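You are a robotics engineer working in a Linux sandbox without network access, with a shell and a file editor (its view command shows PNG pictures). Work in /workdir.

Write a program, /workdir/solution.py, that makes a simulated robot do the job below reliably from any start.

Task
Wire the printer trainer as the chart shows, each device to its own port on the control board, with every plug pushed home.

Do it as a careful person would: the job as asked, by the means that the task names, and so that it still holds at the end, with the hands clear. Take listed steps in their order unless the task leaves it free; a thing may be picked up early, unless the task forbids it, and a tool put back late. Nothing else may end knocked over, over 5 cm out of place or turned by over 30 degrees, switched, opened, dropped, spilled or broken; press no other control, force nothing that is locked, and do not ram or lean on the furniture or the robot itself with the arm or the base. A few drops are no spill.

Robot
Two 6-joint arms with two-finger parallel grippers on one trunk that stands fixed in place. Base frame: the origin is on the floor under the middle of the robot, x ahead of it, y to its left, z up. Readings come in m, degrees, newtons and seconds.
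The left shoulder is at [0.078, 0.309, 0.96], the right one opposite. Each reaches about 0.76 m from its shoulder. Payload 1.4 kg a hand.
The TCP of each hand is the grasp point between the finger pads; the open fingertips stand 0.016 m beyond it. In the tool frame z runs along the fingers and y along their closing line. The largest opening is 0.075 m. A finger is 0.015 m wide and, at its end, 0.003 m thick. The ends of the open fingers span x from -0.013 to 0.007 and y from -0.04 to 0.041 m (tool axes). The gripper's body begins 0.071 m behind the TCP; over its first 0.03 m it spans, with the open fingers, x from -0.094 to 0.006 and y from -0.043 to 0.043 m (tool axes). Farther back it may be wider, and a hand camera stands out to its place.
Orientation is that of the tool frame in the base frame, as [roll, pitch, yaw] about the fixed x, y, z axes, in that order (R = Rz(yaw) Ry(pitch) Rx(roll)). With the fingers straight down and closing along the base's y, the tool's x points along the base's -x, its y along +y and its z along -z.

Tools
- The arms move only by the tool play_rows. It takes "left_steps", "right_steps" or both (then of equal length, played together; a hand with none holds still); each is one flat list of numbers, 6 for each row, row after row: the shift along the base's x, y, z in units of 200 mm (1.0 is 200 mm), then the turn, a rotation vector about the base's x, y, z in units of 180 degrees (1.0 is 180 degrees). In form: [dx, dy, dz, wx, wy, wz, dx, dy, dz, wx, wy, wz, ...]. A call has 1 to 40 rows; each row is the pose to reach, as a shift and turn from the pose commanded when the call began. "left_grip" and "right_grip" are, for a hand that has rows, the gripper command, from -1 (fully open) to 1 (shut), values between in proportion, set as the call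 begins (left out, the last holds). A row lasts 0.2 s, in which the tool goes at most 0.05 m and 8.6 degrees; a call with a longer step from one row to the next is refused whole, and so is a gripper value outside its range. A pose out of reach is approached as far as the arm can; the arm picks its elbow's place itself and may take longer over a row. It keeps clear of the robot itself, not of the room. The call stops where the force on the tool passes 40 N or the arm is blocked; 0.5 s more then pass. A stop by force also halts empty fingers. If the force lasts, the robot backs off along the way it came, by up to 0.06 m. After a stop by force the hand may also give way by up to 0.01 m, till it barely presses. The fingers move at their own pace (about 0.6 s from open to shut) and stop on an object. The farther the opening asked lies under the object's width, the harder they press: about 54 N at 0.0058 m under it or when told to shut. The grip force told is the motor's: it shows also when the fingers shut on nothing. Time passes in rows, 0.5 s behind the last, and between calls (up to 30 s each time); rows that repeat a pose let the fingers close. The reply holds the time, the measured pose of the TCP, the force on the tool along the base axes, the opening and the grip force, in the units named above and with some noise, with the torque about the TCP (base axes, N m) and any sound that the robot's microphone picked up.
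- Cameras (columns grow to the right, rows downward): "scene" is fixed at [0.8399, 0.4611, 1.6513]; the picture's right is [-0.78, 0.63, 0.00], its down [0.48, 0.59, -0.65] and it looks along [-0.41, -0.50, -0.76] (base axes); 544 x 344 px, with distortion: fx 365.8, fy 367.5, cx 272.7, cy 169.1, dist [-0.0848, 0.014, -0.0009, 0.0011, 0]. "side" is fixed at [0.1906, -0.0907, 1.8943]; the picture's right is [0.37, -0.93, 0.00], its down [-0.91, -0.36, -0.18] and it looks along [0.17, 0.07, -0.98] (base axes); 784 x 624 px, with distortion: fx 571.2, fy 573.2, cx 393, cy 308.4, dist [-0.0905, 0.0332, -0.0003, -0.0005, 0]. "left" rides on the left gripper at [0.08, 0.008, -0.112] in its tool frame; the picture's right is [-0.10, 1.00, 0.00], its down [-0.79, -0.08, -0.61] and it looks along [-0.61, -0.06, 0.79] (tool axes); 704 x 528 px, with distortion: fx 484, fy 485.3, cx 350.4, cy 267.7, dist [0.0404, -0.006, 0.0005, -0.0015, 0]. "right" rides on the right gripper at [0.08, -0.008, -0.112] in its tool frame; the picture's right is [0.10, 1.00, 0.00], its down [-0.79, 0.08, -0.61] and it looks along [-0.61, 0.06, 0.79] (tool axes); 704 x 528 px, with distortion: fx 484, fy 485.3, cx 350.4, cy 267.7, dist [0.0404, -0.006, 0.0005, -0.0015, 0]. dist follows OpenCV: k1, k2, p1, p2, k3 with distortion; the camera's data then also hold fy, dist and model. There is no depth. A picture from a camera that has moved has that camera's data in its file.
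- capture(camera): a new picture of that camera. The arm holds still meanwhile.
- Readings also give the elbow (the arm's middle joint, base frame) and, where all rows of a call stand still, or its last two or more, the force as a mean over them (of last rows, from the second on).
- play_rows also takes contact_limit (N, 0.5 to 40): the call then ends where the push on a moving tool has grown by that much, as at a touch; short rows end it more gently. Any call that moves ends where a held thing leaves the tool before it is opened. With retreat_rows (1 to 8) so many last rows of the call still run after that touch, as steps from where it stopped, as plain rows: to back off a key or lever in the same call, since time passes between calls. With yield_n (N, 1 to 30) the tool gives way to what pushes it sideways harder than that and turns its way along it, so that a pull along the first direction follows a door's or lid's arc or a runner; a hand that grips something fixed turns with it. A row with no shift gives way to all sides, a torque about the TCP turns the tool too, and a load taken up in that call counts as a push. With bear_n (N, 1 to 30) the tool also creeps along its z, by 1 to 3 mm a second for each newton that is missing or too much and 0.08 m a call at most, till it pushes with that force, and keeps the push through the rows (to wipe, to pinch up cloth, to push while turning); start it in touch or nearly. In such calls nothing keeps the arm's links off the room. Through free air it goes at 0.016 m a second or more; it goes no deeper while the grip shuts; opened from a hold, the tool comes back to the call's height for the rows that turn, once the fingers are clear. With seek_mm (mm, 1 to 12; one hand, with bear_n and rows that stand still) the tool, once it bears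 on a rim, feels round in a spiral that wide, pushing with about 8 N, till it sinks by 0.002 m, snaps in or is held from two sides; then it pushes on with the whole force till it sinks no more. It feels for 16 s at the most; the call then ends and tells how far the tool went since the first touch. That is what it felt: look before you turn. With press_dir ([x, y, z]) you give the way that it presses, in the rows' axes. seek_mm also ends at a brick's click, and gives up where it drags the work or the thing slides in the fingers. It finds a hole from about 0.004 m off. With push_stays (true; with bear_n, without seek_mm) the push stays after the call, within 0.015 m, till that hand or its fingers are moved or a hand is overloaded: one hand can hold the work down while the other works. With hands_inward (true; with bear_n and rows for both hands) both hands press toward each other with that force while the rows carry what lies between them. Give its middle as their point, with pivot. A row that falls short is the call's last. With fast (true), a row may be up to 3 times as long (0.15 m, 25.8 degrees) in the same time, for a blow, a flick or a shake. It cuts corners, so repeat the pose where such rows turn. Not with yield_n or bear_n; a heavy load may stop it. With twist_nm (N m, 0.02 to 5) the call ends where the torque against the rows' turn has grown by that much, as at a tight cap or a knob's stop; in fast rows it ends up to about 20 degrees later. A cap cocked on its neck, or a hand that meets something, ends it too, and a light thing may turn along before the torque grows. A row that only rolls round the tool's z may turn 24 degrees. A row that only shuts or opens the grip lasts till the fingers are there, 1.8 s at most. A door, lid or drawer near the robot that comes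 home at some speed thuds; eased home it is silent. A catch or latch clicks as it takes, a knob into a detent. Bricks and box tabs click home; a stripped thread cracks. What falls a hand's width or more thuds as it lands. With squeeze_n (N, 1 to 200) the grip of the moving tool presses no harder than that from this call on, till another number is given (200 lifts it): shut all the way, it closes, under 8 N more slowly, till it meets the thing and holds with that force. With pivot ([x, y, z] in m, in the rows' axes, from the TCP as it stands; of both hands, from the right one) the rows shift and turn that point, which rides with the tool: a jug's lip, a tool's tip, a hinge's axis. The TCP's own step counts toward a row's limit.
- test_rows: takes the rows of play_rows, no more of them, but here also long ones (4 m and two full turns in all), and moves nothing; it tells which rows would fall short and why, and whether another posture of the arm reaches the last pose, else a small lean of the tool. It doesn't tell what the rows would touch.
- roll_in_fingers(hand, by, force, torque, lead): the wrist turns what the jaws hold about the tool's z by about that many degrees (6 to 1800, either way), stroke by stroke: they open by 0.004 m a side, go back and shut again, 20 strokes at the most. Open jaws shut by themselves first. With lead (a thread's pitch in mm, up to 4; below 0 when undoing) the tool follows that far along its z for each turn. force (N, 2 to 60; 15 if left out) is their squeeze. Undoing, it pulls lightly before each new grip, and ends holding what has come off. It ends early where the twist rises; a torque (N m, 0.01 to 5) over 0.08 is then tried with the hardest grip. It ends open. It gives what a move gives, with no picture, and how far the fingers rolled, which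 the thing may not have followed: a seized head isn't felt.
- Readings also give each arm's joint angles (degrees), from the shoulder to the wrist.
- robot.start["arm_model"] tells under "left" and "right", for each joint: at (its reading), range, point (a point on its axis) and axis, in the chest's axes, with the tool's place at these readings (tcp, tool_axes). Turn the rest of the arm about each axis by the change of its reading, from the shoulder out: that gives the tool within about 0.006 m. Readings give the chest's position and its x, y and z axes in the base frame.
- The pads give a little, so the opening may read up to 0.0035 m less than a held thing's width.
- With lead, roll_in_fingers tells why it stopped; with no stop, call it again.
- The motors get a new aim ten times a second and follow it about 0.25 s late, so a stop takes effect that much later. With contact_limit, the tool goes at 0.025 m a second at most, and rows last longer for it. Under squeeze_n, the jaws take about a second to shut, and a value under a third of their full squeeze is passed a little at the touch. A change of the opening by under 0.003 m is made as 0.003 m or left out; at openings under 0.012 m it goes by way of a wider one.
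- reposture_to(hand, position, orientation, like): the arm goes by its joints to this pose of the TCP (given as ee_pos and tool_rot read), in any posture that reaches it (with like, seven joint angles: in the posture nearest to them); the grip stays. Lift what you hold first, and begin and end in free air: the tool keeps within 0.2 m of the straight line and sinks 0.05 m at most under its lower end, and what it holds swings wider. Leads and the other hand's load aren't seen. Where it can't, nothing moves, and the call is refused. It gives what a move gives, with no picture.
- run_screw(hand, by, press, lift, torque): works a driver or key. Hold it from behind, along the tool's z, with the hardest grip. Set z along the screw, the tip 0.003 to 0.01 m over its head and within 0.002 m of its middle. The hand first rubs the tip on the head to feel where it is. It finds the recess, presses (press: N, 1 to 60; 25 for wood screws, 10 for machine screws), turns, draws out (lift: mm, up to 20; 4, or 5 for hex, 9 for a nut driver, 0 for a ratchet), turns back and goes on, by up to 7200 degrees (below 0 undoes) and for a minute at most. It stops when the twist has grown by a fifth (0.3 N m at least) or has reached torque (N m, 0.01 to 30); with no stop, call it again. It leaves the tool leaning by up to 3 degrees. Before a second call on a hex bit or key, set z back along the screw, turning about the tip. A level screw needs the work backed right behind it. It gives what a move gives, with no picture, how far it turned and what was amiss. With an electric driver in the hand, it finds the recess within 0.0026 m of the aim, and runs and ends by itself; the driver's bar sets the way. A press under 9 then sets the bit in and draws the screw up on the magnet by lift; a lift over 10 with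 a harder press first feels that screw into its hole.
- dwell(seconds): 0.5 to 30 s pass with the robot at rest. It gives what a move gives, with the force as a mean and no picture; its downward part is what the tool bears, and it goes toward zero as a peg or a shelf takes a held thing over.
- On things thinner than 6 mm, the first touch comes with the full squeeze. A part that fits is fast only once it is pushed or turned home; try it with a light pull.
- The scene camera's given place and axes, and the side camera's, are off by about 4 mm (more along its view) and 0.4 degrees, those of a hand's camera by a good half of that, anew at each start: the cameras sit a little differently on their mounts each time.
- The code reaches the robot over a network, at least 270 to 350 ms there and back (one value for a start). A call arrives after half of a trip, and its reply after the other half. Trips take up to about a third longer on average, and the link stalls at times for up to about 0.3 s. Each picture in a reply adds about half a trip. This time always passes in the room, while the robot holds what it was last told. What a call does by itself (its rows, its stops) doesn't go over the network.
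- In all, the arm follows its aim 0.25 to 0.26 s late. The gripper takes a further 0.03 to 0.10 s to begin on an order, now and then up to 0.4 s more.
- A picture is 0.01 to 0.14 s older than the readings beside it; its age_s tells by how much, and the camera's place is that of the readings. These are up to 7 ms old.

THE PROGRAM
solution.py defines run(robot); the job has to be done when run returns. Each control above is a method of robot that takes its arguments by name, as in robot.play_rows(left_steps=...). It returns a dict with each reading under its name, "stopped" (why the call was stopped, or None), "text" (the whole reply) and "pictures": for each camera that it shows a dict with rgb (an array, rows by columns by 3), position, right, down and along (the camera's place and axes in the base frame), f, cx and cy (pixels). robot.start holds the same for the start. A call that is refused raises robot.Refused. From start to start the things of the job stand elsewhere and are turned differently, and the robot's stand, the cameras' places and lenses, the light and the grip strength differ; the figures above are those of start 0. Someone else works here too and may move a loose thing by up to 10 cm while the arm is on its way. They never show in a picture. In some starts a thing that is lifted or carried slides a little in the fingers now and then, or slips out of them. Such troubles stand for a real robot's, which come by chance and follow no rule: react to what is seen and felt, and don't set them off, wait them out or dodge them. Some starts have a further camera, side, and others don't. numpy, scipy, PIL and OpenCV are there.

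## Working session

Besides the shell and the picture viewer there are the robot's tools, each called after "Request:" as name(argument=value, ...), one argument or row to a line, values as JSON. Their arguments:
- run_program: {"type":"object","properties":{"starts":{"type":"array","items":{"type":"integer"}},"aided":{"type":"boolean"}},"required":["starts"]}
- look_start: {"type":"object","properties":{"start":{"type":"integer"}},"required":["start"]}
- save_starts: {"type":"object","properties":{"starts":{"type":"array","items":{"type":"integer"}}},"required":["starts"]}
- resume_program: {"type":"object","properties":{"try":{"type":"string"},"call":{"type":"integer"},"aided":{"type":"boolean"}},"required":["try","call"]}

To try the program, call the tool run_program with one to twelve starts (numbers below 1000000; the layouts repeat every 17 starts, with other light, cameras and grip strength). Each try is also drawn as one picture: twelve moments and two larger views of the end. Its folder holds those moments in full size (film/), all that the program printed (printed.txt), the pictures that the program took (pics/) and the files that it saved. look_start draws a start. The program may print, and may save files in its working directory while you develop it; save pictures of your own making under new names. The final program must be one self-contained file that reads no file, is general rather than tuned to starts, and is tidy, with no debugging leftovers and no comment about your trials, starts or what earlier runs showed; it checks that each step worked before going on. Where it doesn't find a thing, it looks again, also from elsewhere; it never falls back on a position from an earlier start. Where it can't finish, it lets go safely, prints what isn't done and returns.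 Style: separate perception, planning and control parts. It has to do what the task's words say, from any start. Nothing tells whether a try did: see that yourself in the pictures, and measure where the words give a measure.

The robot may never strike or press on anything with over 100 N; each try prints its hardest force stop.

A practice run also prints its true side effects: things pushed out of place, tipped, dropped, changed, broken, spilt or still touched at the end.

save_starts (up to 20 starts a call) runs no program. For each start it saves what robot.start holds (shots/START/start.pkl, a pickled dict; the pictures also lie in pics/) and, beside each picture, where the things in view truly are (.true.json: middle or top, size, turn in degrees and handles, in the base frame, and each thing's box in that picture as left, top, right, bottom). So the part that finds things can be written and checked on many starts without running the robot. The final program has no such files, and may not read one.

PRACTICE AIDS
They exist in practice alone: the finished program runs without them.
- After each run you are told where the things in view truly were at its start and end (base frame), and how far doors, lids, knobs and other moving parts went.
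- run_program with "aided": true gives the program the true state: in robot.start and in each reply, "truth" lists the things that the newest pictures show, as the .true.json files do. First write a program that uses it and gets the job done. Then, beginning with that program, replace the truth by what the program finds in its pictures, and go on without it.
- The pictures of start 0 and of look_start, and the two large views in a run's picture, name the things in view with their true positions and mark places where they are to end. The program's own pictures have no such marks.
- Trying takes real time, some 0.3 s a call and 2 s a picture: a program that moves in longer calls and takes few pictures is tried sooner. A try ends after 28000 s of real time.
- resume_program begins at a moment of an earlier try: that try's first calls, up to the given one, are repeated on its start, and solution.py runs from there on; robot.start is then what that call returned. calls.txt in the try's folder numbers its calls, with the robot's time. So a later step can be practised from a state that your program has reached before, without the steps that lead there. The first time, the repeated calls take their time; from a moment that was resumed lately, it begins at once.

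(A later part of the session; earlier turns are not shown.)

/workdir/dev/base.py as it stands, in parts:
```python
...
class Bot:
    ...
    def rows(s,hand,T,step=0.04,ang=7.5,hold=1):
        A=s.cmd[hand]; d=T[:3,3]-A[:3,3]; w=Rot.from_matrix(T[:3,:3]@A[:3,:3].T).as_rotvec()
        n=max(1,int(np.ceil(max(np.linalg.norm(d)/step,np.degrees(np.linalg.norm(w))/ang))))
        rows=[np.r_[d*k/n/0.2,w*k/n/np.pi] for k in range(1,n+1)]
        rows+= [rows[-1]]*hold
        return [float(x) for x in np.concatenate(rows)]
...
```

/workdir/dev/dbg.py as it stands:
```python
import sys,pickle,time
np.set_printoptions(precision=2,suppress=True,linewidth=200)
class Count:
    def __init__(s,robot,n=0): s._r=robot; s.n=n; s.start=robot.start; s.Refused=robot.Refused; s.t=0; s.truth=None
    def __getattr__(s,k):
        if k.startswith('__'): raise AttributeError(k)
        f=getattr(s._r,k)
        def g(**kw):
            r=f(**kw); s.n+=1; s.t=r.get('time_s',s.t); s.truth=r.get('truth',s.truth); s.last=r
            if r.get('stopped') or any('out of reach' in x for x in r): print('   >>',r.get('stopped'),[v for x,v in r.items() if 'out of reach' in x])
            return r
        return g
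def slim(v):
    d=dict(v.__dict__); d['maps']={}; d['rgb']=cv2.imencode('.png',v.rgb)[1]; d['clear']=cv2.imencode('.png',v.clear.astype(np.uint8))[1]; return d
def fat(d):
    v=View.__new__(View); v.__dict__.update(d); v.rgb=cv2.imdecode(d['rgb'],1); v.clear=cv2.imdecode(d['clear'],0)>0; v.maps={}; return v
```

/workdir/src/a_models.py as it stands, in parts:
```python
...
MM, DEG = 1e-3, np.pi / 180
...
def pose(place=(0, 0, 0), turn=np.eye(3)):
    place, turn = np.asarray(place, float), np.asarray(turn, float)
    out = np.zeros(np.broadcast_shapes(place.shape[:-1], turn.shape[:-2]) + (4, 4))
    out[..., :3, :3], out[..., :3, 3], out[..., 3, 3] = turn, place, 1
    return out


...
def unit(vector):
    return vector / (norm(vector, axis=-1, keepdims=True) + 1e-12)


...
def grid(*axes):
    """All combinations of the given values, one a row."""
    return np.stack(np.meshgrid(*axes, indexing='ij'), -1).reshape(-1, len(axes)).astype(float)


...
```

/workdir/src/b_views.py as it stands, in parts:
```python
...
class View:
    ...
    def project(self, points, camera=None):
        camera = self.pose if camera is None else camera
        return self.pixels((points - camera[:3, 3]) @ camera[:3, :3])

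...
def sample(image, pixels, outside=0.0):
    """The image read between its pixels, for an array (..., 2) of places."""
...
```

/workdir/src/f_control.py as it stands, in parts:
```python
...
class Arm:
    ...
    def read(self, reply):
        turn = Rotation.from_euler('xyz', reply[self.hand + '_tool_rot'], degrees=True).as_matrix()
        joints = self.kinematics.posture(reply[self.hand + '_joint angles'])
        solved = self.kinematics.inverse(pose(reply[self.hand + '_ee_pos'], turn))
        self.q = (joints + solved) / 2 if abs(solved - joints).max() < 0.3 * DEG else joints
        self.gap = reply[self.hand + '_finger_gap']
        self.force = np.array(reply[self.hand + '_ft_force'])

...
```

View /tmp/m.png

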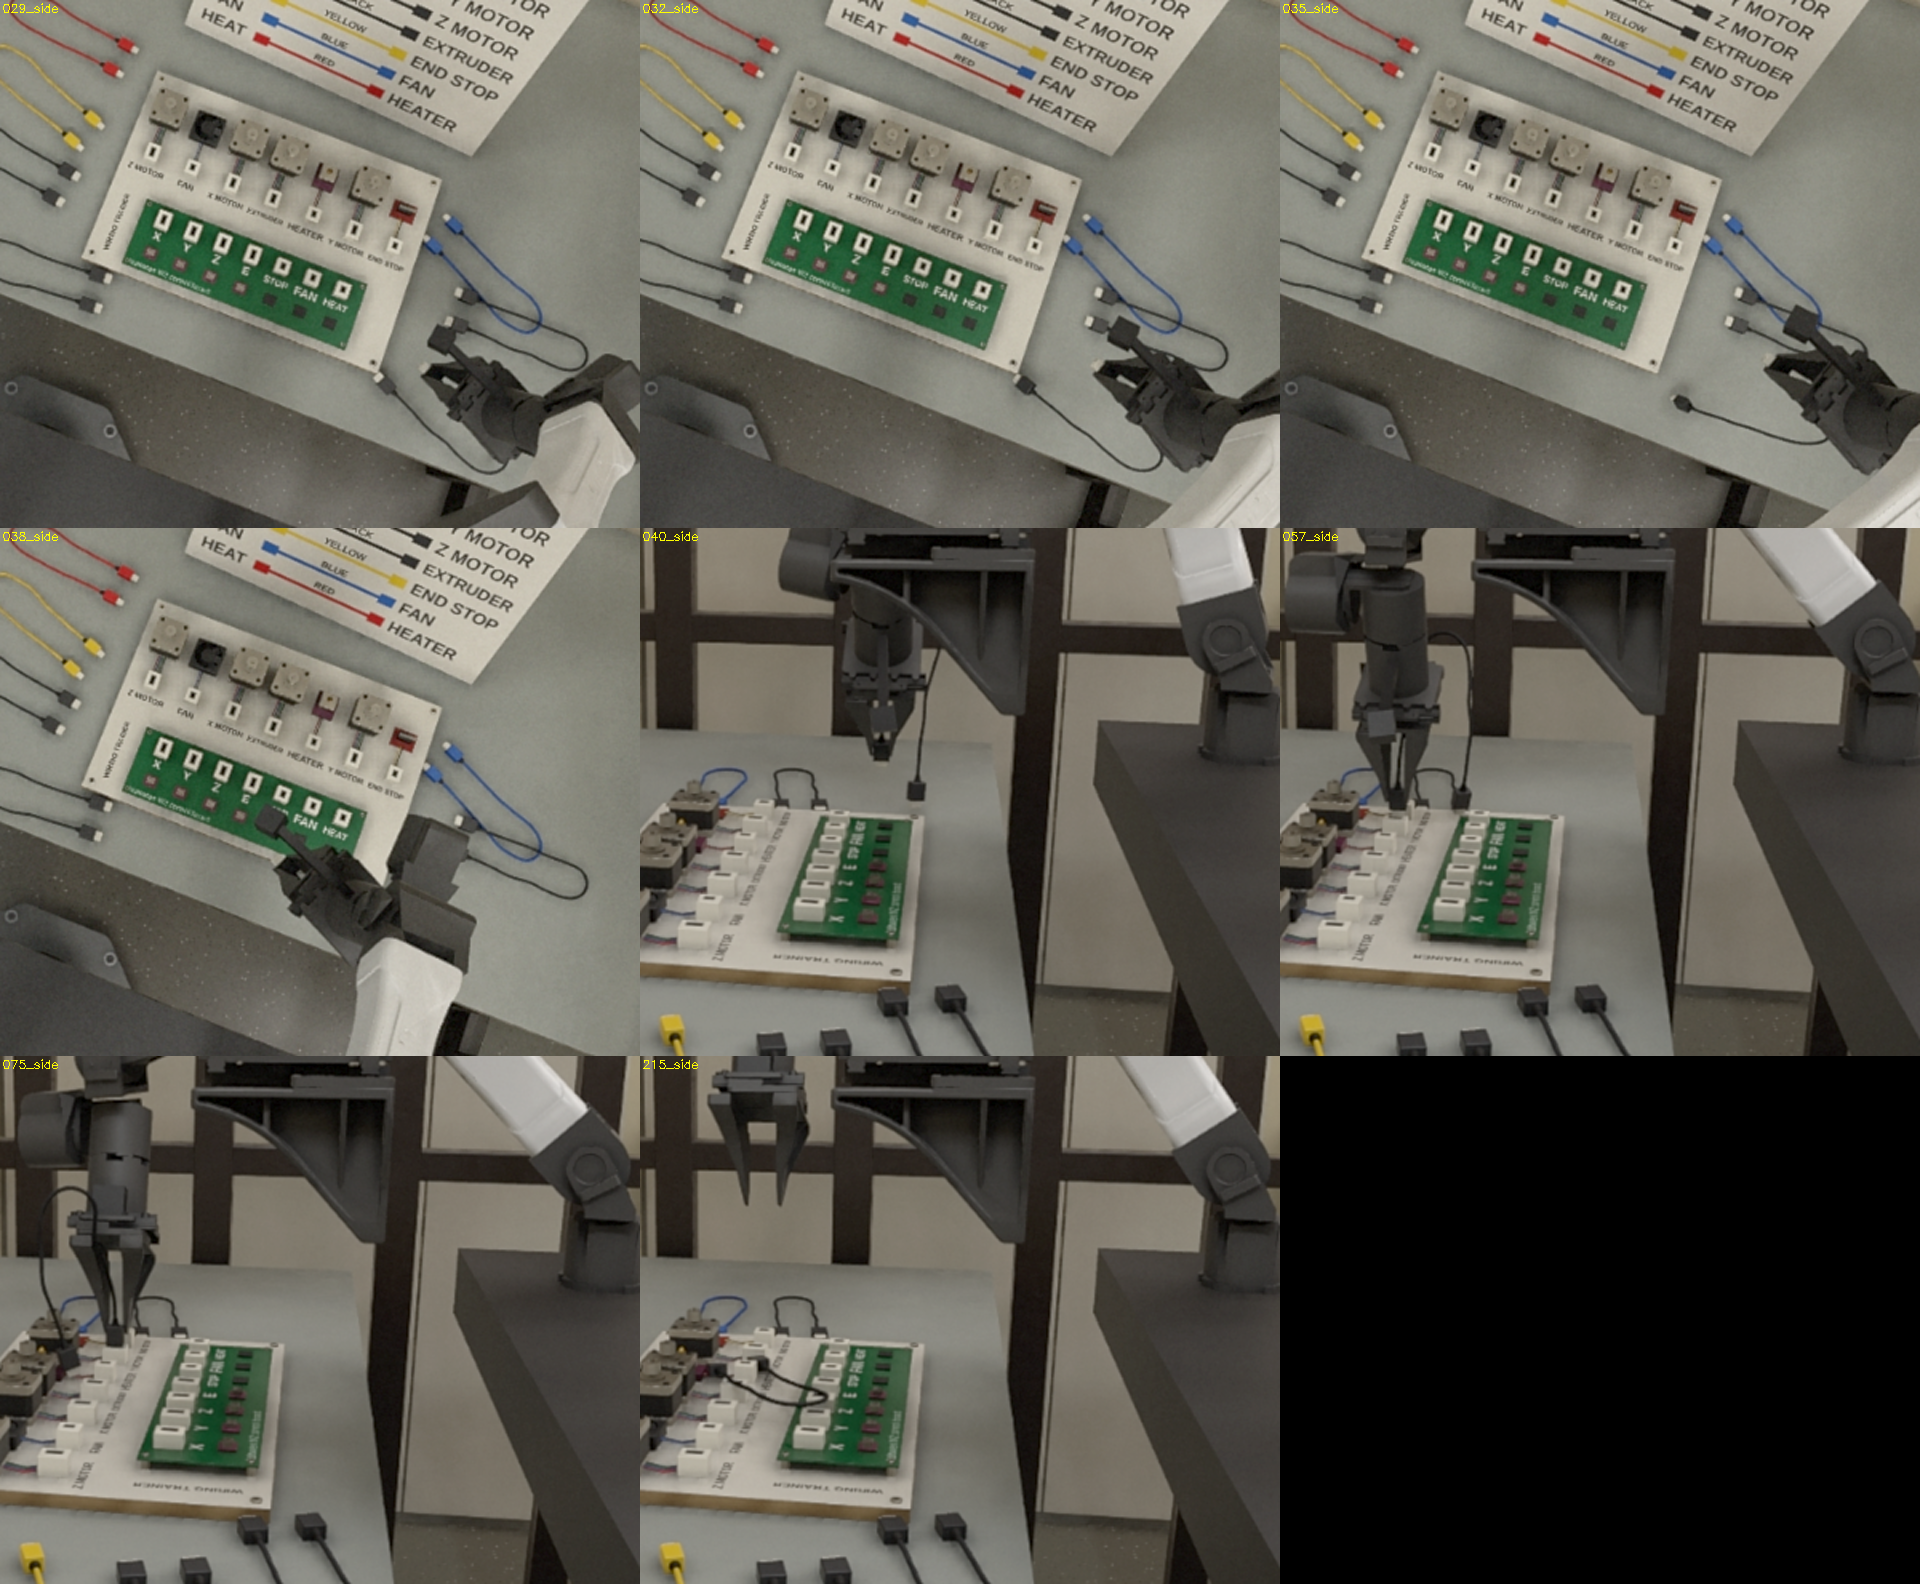

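View /tmp/m2.png

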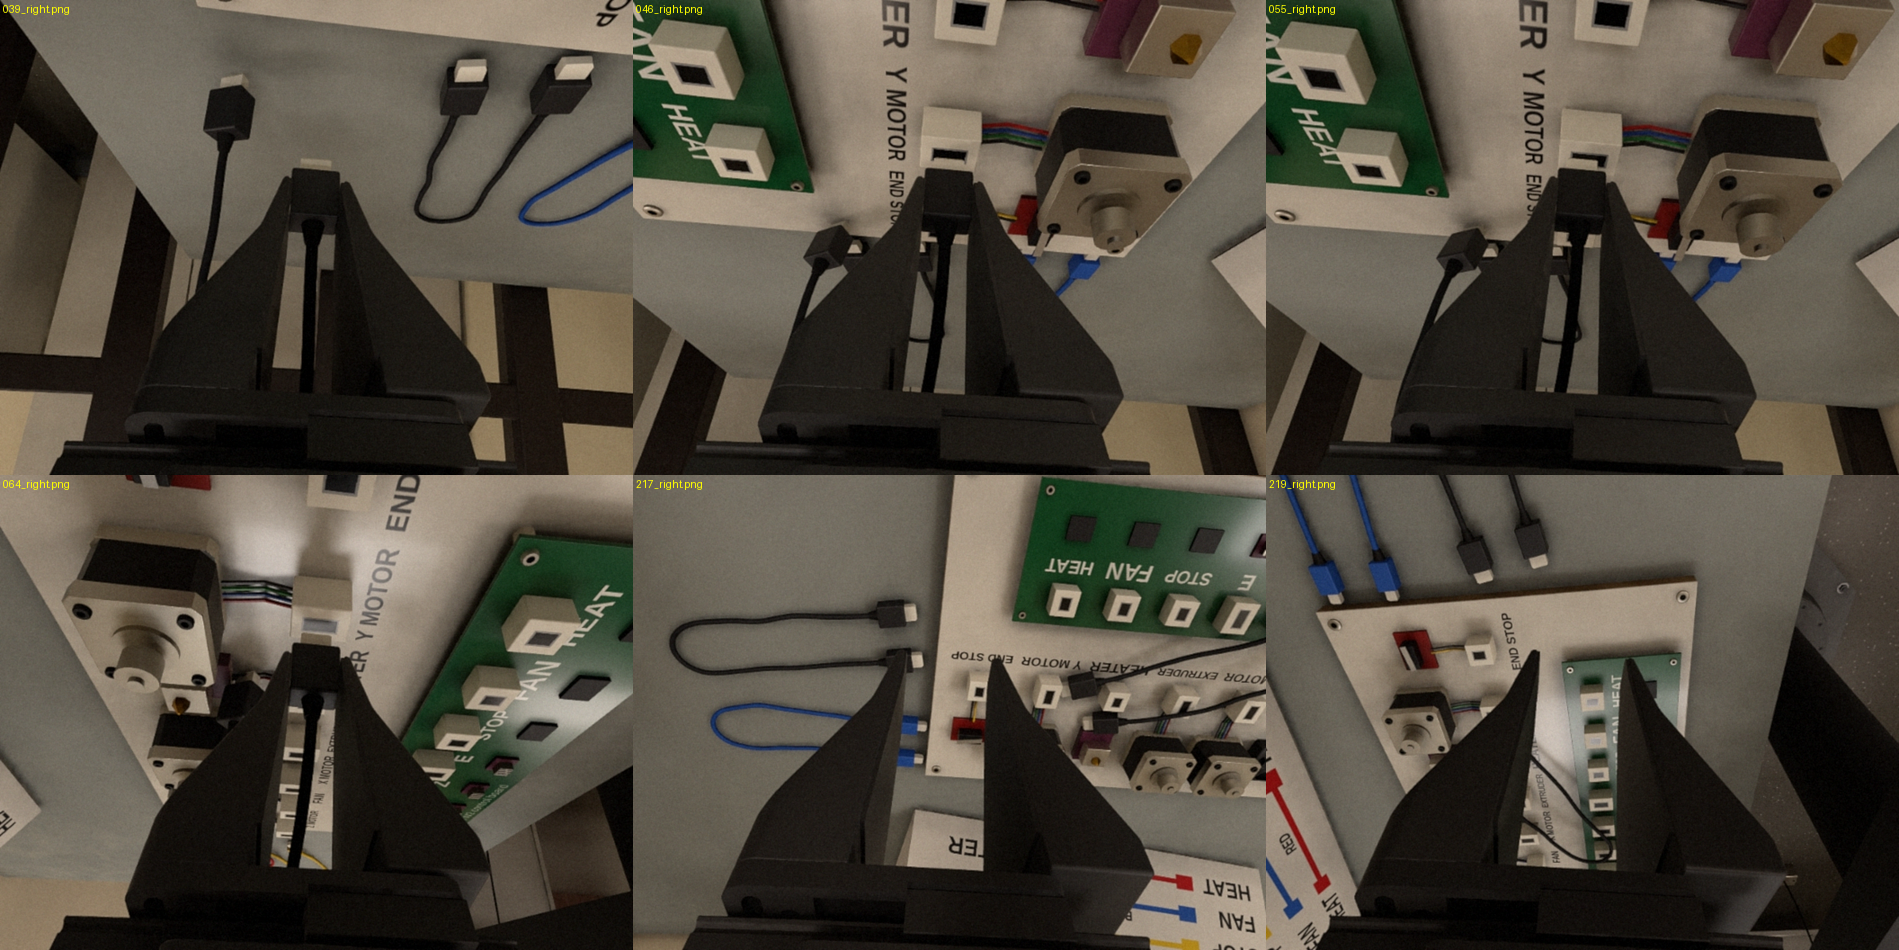

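Request:
run_program(
  starts=[0,4],
  aided=true,
)

```text
start 0: the program ran to its end; ended at 139 s after 98 calls; force stops 0; side effects: none; picture: runs/016_start0/film.png
truly, at the start (base frame, m): black lead middle [0.337, 0.077, 0.743]; black plug middle [0.322, -0.02, 0.746], turned -177.0 degrees; black plug middle [0.362, -0.018, 0.746], turned -177.0 degrees; black lead middle [0.347, -0.504, 0.743]; black plug middle [0.368, -0.407, 0.746], turned -23.0 degrees; black plug middle [0.405, -0.423, 0.746], turned -23.0 degrees; black lead middle [0.469, 0.168, 0.743]; black plug middle [0.435, 0.076, 0.746], turned 171.0 degrees; black plug middle [0.474, 0.069, 0.746], turned 171.0 degrees; black lead middle [0.491, -0.567, 0.744]; black plug middle [0.472, -0.47, 0.746], turned 0.0 degrees; black plug middle [0.512, -0.47, 0.746], turned 0.0 degrees; yellow lead middle [0.568, 0.162, 0.743]; yellow plug middle [0.515, 0.079, 0.746], turned 159.0 degrees; yellow plug middle [0.552, 0.065, 0.746], turned 159.0 degrees; blue lead middle [0.535, -0.504, 0.743]
truly, at the end (base frame, m): black lead middle [0.337, 0.077, 0.743]; black plug middle [0.322, -0.02, 0.746], turned -177.0 degrees; black plug middle [0.362, -0.018, 0.746], turned -177.0 degrees; black lead middle [0.347, -0.504, 0.743]; black plug middle [0.368, -0.407, 0.746], turned -23.0 degrees; black plug middle [0.405, -0.423, 0.746], turned -23.0 degrees; black lead middle [0.469, 0.168, 0.743]; black plug middle [0.435, 0.076, 0.746], turned 171.0 degrees; black plug middle [0.474, 0.069, 0.746], turned 171.0 degrees; black lead middle [0.491, -0.567, 0.744]; black plug middle [0.472, -0.47, 0.746], turned 0.0 degrees; black plug middle [0.512, -0.47, 0.746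], turned 0.0 degrees; yellow lead middle [0.568, 0.162, 0.743]; yellow plug middle [0.515, 0.079, 0.746], turned 159.0 degrees; yellow plug middle [0.552, 0.065, 0.746], turned 159.0 degrees; blue lead middle [0.535, -0.504, 0.743]

start 4: the program ran to its end; ended at 130 s after 98 calls; force stops 0; side effects: none; picture: runs/016_start4/film.png
truly, at the start (base frame, m): black lead middle [0.287, 0.069, 0.743]; black plug middle [0.297, -0.029, 0.746], turned -162.0 degrees; black plug middle [0.336, -0.016, 0.746], turned -162.0 degrees; black lead middle [0.404, -0.57, 0.743]; black plug middle [0.345, -0.491, 0.746], turned 25.0 degrees; black plug middle [0.381, -0.474, 0.746], turned 25.0 degrees; black lead middle [0.36, 0.148, 0.743]; black plug middle [0.367, 0.05, 0.746], turned -164.0 degrees; black plug middle [0.406, 0.06, 0.746], turned -164.0 degrees; black lead middle [0.472, -0.567, 0.743]; black plug middle [0.435, -0.475, 0.746], turned 10.0 degrees; black plug middle [0.474, -0.468, 0.746], turned 10.0 degrees; yellow lead middle [0.454, 0.145, 0.743]; yellow plug middle [0.471, 0.048, 0.746], turned -158.0 degrees; yellow plug middle [0.508, 0.063, 0.746], turned -158.0 degrees; blue lead middle [0.557, -0.557, 0.743]
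truly, at the end (base frame, m): black lead middle [0.287, 0.069, 0.743]; black plug middle [0.297, -0.029, 0.746], turned -162.0 degrees; black plug middle [0.336, -0.016, 0.746], turned -162.0 degrees; black lead middle [0.404, -0.57, 0.743]; black plug middle [0.345, -0.491, 0.746], turned 25.0 degrees; black plug middle [0.381, -0.474, 0.746], turned 25.0 degrees; black lead middle [0.36, 0.148, 0.743]; black plug middle [0.367, 0.05, 0.746], turned -164.0 degrees; black plug middle [0.406, 0.06, 0.746], turned -164.0 degrees; black lead middle [0.472, -0.567, 0.743]; black plug middle [0.435, -0.475, 0.746], turned 10.0 degrees; black plug middle [0.474, -0.468, 0.746], turned 10.0 degrees; yellow lead middle [0.454, 0.145, 0.743]; yellow plug middle [0.471, 0.048, 0.746], turned -158.0 degrees; yellow plug middle [0.508, 0.063, 0.746], turned -158.0 degrees; blue lead middle [0.557, -0.557, 0.743]
```

```bash
cd /workdir && cat > /tmp/a.py <<'E'
import pickle,numpy as np,sys
np.set_printoptions(precision=2,suppress=True,linewidth=200)
log=pickle.load(open(sys.argv[1],'rb')); p=None
for tag,t0,t1,c0,c,hold,q,F in log:
    if p is not None and (not tag.startswith('stair') or int(sys.argv[2])): print('%-14s %.1f'%(tag,t1-t0),'dq',np.degrees(q-p),'lag',np.degrees(c[-1]-q))
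    p=q
E
python3 /tmp/a.py runs/016_start0/log.pkl 1 | sed -n '1,12p;13,44p;61,100p' | cut -c1-130
```

```text
hold           1.2 dq [0.02 0.21 0.   0.47 0.3  0.09] lag [0.35 1.28 0.47 0.51 0.66 0.78]
hold           1.1 dq [ 0.05  0.1  -0.06  0.06 -0.01 -0.01] lag [0.3  1.18 0.53 0.45 0.67 0.79]
hold           1.1 dq [-0.   -0.01  0.03 -0.02 -0.   -0.  ] lag [0.3  1.19 0.5  0.46 0.67 0.79]
hold           1.1 dq [ 0.01 -0.01  0.03 -0.02  0.    0.01] lag [0.29 1.2  0.48 0.48 0.67 0.78]
hold           1.2 dq [ 0.03  0.01  0.   -0.01  0.05  0.03] lag [0.26 1.19 0.48 0.49 0.62 0.75]
hold           1.1 dq [-0.   -0.01  0.03 -0.02 -0.   -0.  ] lag [0.26 1.2  0.45 0.51 0.62 0.75]
hold           1.1 dq [ 0.    0.04  0.01  0.05 -0.01 -0.01] lag [0.26 1.16 0.44 0.46 0.63 0.77]
hold           1.0 dq [-0.   -0.01  0.02 -0.01 -0.   -0.  ] lag [0.26 1.17 0.42 0.46 0.63 0.77]
neutral        1.2 dq [-0.05 -0.03 -0.04 -0.03 -0.14 -0.08] lag [0.05 0.03 0.04 0.03 0.14 0.08]
neutral        1.0 dq [-0.05  0.01 -0.03  0.02  0.    0.  ] lag [0.1  0.02 0.07 0.01 0.14 0.08]
neutral        1.2 dq [0. 0. 0. 0. 0. 0.] lag [0.1  0.02 0.07 0.01 0.14 0.08]
neutral        1.1 dq [0. 0. 0. 0. 0. 0.] lag [0.1  0.02 0.07 0.01 0.14 0.08]
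stair1         1.1 dq [ 0.09  0.03 -0.    0.09  0.09 -0.03] lag [0.09 0.74 0.45 0.29 0.38 0.47]
stair1         1.1 dq [-0.01 -0.    0.07 -0.08  0.    0.1 ] lag [0.13 0.9  0.48 0.44 0.48 0.46]
stair1         1.1 dq [ 0.01 -0.02  0.06  0.01  0.05  0.01] lag [0.15 1.08 0.5  0.51 0.52 0.53]
stair1         1.1 dq [ 0.01  0.    0.01 -0.07  0.    0.02] lag [0.17 1.23 0.58 0.65 0.62 0.6 ]
stair1         1.1 dq [-0.02  0.11  0.07  0.12 -0.02 -0.02] lag [0.22 1.28 0.6  0.61 0.73 0.71]
stair1         1.2 dq [0.01 0.19 0.05 0.05 0.03 0.01] lag [0.25 1.25 0.64 0.63 0.8  0.79]
stair1         1.1 dq [ 0.    0.02  0.01  0.02  0.04 -0.01] lag [0.28 1.38 0.72 0.69 0.85 0.89]
stair1         1.2 dq [0.06 0.19 0.25 0.04 0.31 0.13] lag [0.26 1.34 0.55 0.72 0.63 0.85]
stair1         1.1 dq [ 0.01  0.22 -0.08  0.13  0.03  0.16] lag [0.28 1.28 0.72 0.66 0.7  0.77]
stair1         1.0 dq [-0.01 -0.02  0.33 -0.08 -0.02  0.1 ] lag [0.33 1.45 0.49 0.82 0.82 0.76]
stair1         1.1 dq [0.02 0.02 0.   0.06 0.04 0.1 ] lag [0.34 1.59 0.57 0.83 0.87 0.74]
stair1         1.0 dq [0.01 0.47 0.08 0.09 0.35 0.12] lag [0.37 1.28 0.58 0.81 0.62 0.71]
stair1         1.1 dq [0.01 0.02 0.02 0.2  0.02 0.01] lag [0.4  1.41 0.65 0.68 0.69 0.79]
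stair1         1.2 dq [ 0.    0.33 -0.04  0.1   0.02  0.09] lag [0.43 1.24 0.78 0.66 0.77 0.78]
neutral        1.1 dq [-0.03 -0.01 -0.08  0.04 -0.15 -0.04] lag [ 0.03  0.01  0.08 -0.04  0.15  0.04]
neutral        1.1 dq [ 0.   -0.07  0.1  -0.08  0.01  0.02] lag [ 0.03  0.09 -0.02  0.04  0.14  0.02]
stair-1        1.1 dq [-0.18  0.01 -0.07  0.02 -0.04 -0.07] lag [ 0.01 -0.79 -0.38 -0.39 -0.43 -0.37]
stair-1        1.1 dq [ 0.01 -0.06 -0.06 -0.02 -0.04 -0.02] lag [-0.04 -0.88 -0.41 -0.45 -0.49 -0.43]
stair-1        1.2 dq [-0.01  0.02 -0.06  0.05  0.   -0.01] lag [-0.07 -1.05 -0.44 -0.57 -0.58 -0.51]
stair-1        1.1 dq [-0.03 -0.   -0.02  0.03  0.   -0.03] lag [-0.07 -1.2  -0.5  -0.67 -0.68 -0.57]
stair-1        1.2 dq [-0.08 -0.02 -0.06 -0.12 -0.03 -0.  ] lag [-0.02 -1.34 -0.53 -0.63 -0.74 -0.65]
stair-1        1.1 dq [ 0.    0.01 -0.02  0.02 -0.    0.  ] lag [-0.06 -1.51 -0.6  -0.72 -0.84 -0.74]
stair-1        1.2 dq [ 0.01 -0.03 -0.06 -0.02  0.01  0.03] lag [-0.11 -1.64 -0.63 -0.77 -0.94 -0.85]
stair-1        1.1 dq [-0.   -0.03 -0.26  0.04 -0.17 -0.36] lag [-0.14 -1.76 -0.46 -0.89 -0.86 -0.58]
stair-1        1.1 dq [-0.02 -0.17  0.05 -0.3  -0.1  -0.13] lag [-0.15 -1.74 -0.6  -0.66 -0.85 -0.53]
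stair-1        1.1 dq [ 0.02 -0.12 -0.1  -0.02  0.01 -0.  ] lag [-0.2  -1.78 -0.59 -0.71 -0.96 -0.62]
stair-1        1.1 dq [-0.03 -0.09 -0.02 -0.05 -0.24 -0.01] lag [-0.2  -1.85 -0.65 -0.74 -0.81 -0.69]
stair-1        1.1 dq [-0.04 -0.24 -0.08  0.02 -0.08  0.01] lag [-0.19 -1.76 -0.66 -0.83 -0.83 -0.78]
stair-1        1.2 dq [ 0.07 -0.02 -0.06 -0.12  0.01  0.01] lag [-0.3  -1.9  -0.7  -0.78 -0.94 -0.87]
stair-1        1.1 dq [-0.08 -0.07 -0.07 -0.05  0.01  0.01] lag [-0.26 -1.98 -0.71 -0.81 -1.05 -0.97]
neutral        1.0 dq [ 0.13  0.04  0.13 -0.04  0.09  0.07] lag [-0.13 -0.04 -0.13  0.04 -0.09 -0.07]
neutral        1.1 dq [0. 0. 0. 0. 0. 0.] lag [-0.13 -0.04 -0.13  0.04 -0.09 -0.07]
pulse 1 1.0 1  1.6 dq [-0.06 -0.   -0.01  0.01  0.   -0.01] lag [ 0.06  0.    0.01 -0.01 -0.    0.01]
pulse 1 1.0 1  1.5 dq [ 0.06 -0.    0.   -0.   -0.    0.01] lag [-0.06  0.   -0.    0.    0.   -0.01]
pulse 1 1.0 -1 1.5 dq [ 0.01 -0.02  0.03 -0.06 -0.04 -0.02] lag [-0.01  0.02 -0.03  0.06  0.04  0.02]
pulse 1 1.0 -1 1.5 dq [-0.   -0.01  0.01  0.    0.   -0.  ] lag [ 0.    0.01 -0.01 -0.   -0.    0.  ]
pulse 1 1.2 1  1.5 dq [-0.    0.06 -0.02  0.06  0.03  0.02] lag [ 0.   -0.06  0.02 -0.06 -0.03 -0.02]
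pulse 1 1.2 1  1.5 dq [ 0.02  0.07 -0.    0.12  0.09  0.05] lag [-0.02 -0.07  0.   -0.12 -0.09 -0.05]
pulse 1 1.2 -1 1.5 dq [-0.02 -0.05 -0.01 -0.09 -0.04 -0.  ] lag [0.02 0.05 0.01 0.09 0.04 0.  ]
pulse 1 1.2 -1 1.5 dq [-0.01 -0.   -0.01  0.02  0.   -0.02] lag [ 0.01  0.    0.01 -0.02 -0.    0.02]
pulse 1 1.5 1  1.5 dq [ 0.01  0.18 -0.02  0.23  0.06  0.1 ] lag [-0.01 -0.18  0.02 -0.23 -0.06 -0.1 ]
pulse 1 1.5 1  1.6 dq [0.02 0.08 0.03 0.04 0.09 0.01] lag [-0.02 -0.08 -0.03 -0.04 -0.09 -0.01]
pulse 1 1.5 -1 1.5 dq [-0.14  0.01 -0.06 -0.04 -0.04 -0.13] lag [ 0.14 -0.01  0.06  0.04  0.04  0.13]
pulse 1 1.5 -1 1.5 dq [ 0.01 -0.01  0.02 -0.01 -0.    0.01] lag [-0.01  0.01 -0.02  0.01  0.   -0.01]
pulse 2 1.0 1  1.7 dq [ 0.08 -0.02  0.05 -0.02  0.1  -0.02] lag [-0.08  0.02 -0.05  0.02 -0.1   0.02]
pulse 2 1.0 1  1.7 dq [ 0.03 -0.    0.01 -0.02  0.14  0.14] lag [-0.03  0.   -0.01  0.02 -0.14 -0.14]
pulse 2 1.0 -1 1.7 dq [-0.02  0.01 -0.03  0.02  0.   -0.02] lag [ 0.02 -0.01  0.03 -0.02 -0.    0.02]
pulse 2 1.0 -1 1.7 dq [ 0.01 -0.   -0.07 -0.06  0.01 -0.02] lag [-0.01  0.    0.07  0.06 -0.01  0.02]
pulse 2 1.2 1  1.8 dq [-0.01  0.52 -0.02  0.39  0.17  0.06] lag [ 0.01 -0.52  0.02 -0.39 -0.17 -0.06]
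pulse 2 1.2 1  1.7 dq [-0.    0.21  0.05  0.19  0.21  0.05] lag [ 0.   -0.21 -0.05 -0.19 -0.21 -0.05]
pulse 2 1.2 -1 1.7 dq [-0.07 -0.24  0.09 -0.16 -0.02  0.02] lag [ 0.07  0.24 -0.09  0.16  0.02 -0.02]
pulse 2 1.2 -1 1.6 dq [ 0.01 -0.2  -0.03  0.01 -0.07 -0.2 ] lag [-0.01  0.2   0.03 -0.01  0.07  0.2 ]
pulse 2 1.5 1  1.8 dq [-0.02  0.52  0.6   0.21  0.26  0.19] lag [ 0.02 -0.52 -0.6  -0.21 -0.26 -0.19]
pulse 2 1.5 1  1.7 dq [0.09 0.5  0.43 0.25 0.22 0.19] lag [-0.09 -0.5  -0.43 -0.25 -0.22 -0.19]
pulse 2 1.5 -1 1.8 dq [ 0.02 -0.21 -0.42 -0.17 -0.17 -0.08] lag [-0.02  0.21  0.42  0.17  0.17  0.08]
pulse 2 1.5 -1 1.7 dq [-0.    0.03 -1.35  0.07 -0.18 -0.04] lag [ 0.   -0.03  1.35 -0.07  0.18  0.04]
pulse 4 1.0 1  2.0 dq [ 0.02  0.61 -0.06  0.32  0.15  0.26] lag [-0.02 -0.61  0.06 -0.32 -0.15 -0.26]
pulse 4 1.0 1  2.1 dq [-0.06 -0.03  0.26 -0.09  0.07  0.22] lag [ 0.06  0.03 -0.26  0.09 -0.07 -0.22]
pulse 4 1.0 -1 2.1 dq [ 0.02 -0.    0.04 -0.09 -0.09 -0.02] lag [-0.02  0.   -0.04  0.09  0.09  0.02]
pulse 4 1.0 -1 2.1 dq [ 0.1   0.02 -0.03 -0.14 -0.09  0.01] lag [-0.1  -0.02  0.03  0.14  0.09 -0.01]
pulse 4 1.2 1  2.2 dq [0.01 0.4  0.49 0.19 0.22 0.22] lag [-0.01 -0.4  -0.49 -0.19 -0.22 -0.22]
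pulse 4 1.2 1  2.0 dq [-0.03  0.08  0.54  0.05  0.2   0.35] lag [ 0.03 -0.08 -0.54 -0.05 -0.2  -0.35]
pulse 4 1.2 -1 2.2 dq [-0.05 -0.18 -0.03 -0.16 -0.14 -0.32] lag [0.05 0.18 0.03 0.16 0.14 0.32]
pulse 4 1.2 -1 2.1 dq [ 0.06 -0.   -0.   -0.09 -0.18 -0.19] lag [-0.06  0.    0.    0.09  0.18  0.19]
pulse 4 1.5 1  2.1 dq [0.21 1.19 0.16 0.43 0.57 0.57] lag [-0.21 -1.19 -0.16 -0.43 -0.57 -0.57]
pulse 4 1.5 1  2.2 dq [0.39 1.11 0.12 0.55 0.52 0.72] lag [-0.39 -1.11 -0.12 -0.55 -0.52 -0.72]
pulse 4 1.5 -1 2.2 dq [-0.07 -0.53 -0.48 -0.41 -0.18 -0.03] lag [0.07 0.53 0.48 0.41 0.18 0.03]
pulse 4 1.5 -1 2.1 dq [-0.06 -0.17 -0.88 -0.07 -0.35 -0.2 ] lag [0.06 0.17 0.88 0.07 0.35 0.2 ]
```

```bash
cd /workdir && cat > dev/load.py <<'E'
import glob,pickle,sys,time
for f in sorted(glob.glob('/workdir/src/*.py'))+['/workdir/dev/dbg.py']: exec(compile(open(f).read(),f,'exec'))
CENTRES={0:(.51,-.19),1:(.51,.01),2:(.41,-.24),3:(.41,-.23),4:(.46,-.24),5:(.51,-.14),6:(.41,-.09),7:(.51,-.09),8:(.41,-.19),9:(.41,-.24),10:(.51,-.24),11:(.46,-.14),12:(.41,-.19),13:(.41,-.24),14:(.41,-.09),15:(.46,-.14),16:(.51,-.09)}
def survey(n):
    log=pickle.load(open(glob.glob('/workdir/runs/01[34]_start%d/log.pkl'%n)[0],'rb')); out=[]
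    for e in log:
        if e[0]!='cal': v=fat(e[1]); v.hand=e[0]; v.truth=e[2]; out.append(v)
    return out
def save(name,rgb): cv2.imwrite(name,np.clip(rgb,0,255).astype(np.uint8)[...,::-1] if rgb.ndim==3 else np.clip(rgb,0,255).astype(np.uint8))
E
cat > /tmp/a.py <<'E'
exec(open('/workdir/dev/load.py').read())
V=[v for n in (4,5,6,7,8,11) for v in survey(n) if v.registered and v.share>0.9]
xs,ys=np.arange(135,40,-0.5)*MM,np.arange(200,-200,-0.5)*MM; rows=[]
for z in (14,22,30,36,42,48,54,60,66):
    P=grid(xs,ys,[z*MM]); acc=0; w=1e-3
    for v in V:
        px=v.project(P); m=sample(v.clear,px)*(unit(v.pose[:3,3]-P)[:,2]>0.75); acc=acc+sample(v.rgb,px)*m[:,None]; w=w+m
    im=(acc/w[:,None]).reshape(len(xs),len(ys),3)*1.4; im=np.ascontiguousarray(im); cv2.putText(im,str(z),(2,14),0,0.5,(255,255,0),1); rows.append(im)
rows.append(rows[0]*0)
save('/tmp/m.png',np.hstack([np.vstack(rows[:5]),np.vstack(rows[5:])]))
xs=np.arange(140,-140,-0.5)*MM
P=grid(xs,ys,[0]); P[:,2]=np.where((P[:,0]<-0.035)&(P[:,0]>-0.125)&(abs(P[:,1])<0.15),0.025,0.013); acc=0; w=1e-3
for v in V:
    px=v.project(P); m=sample(v.clear,px)*(unit(v.pose[:3,3]-P)[:,2]>0.85); acc=acc+sample(v.rgb,px)*m[:,None]; w=w+m
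save('/tmp/m2.png',(acc/w[:,None]).reshape(len(xs),len(ys),3)*1.4)
E
python3 /tmp/a.py
```

```text
(no output)
```

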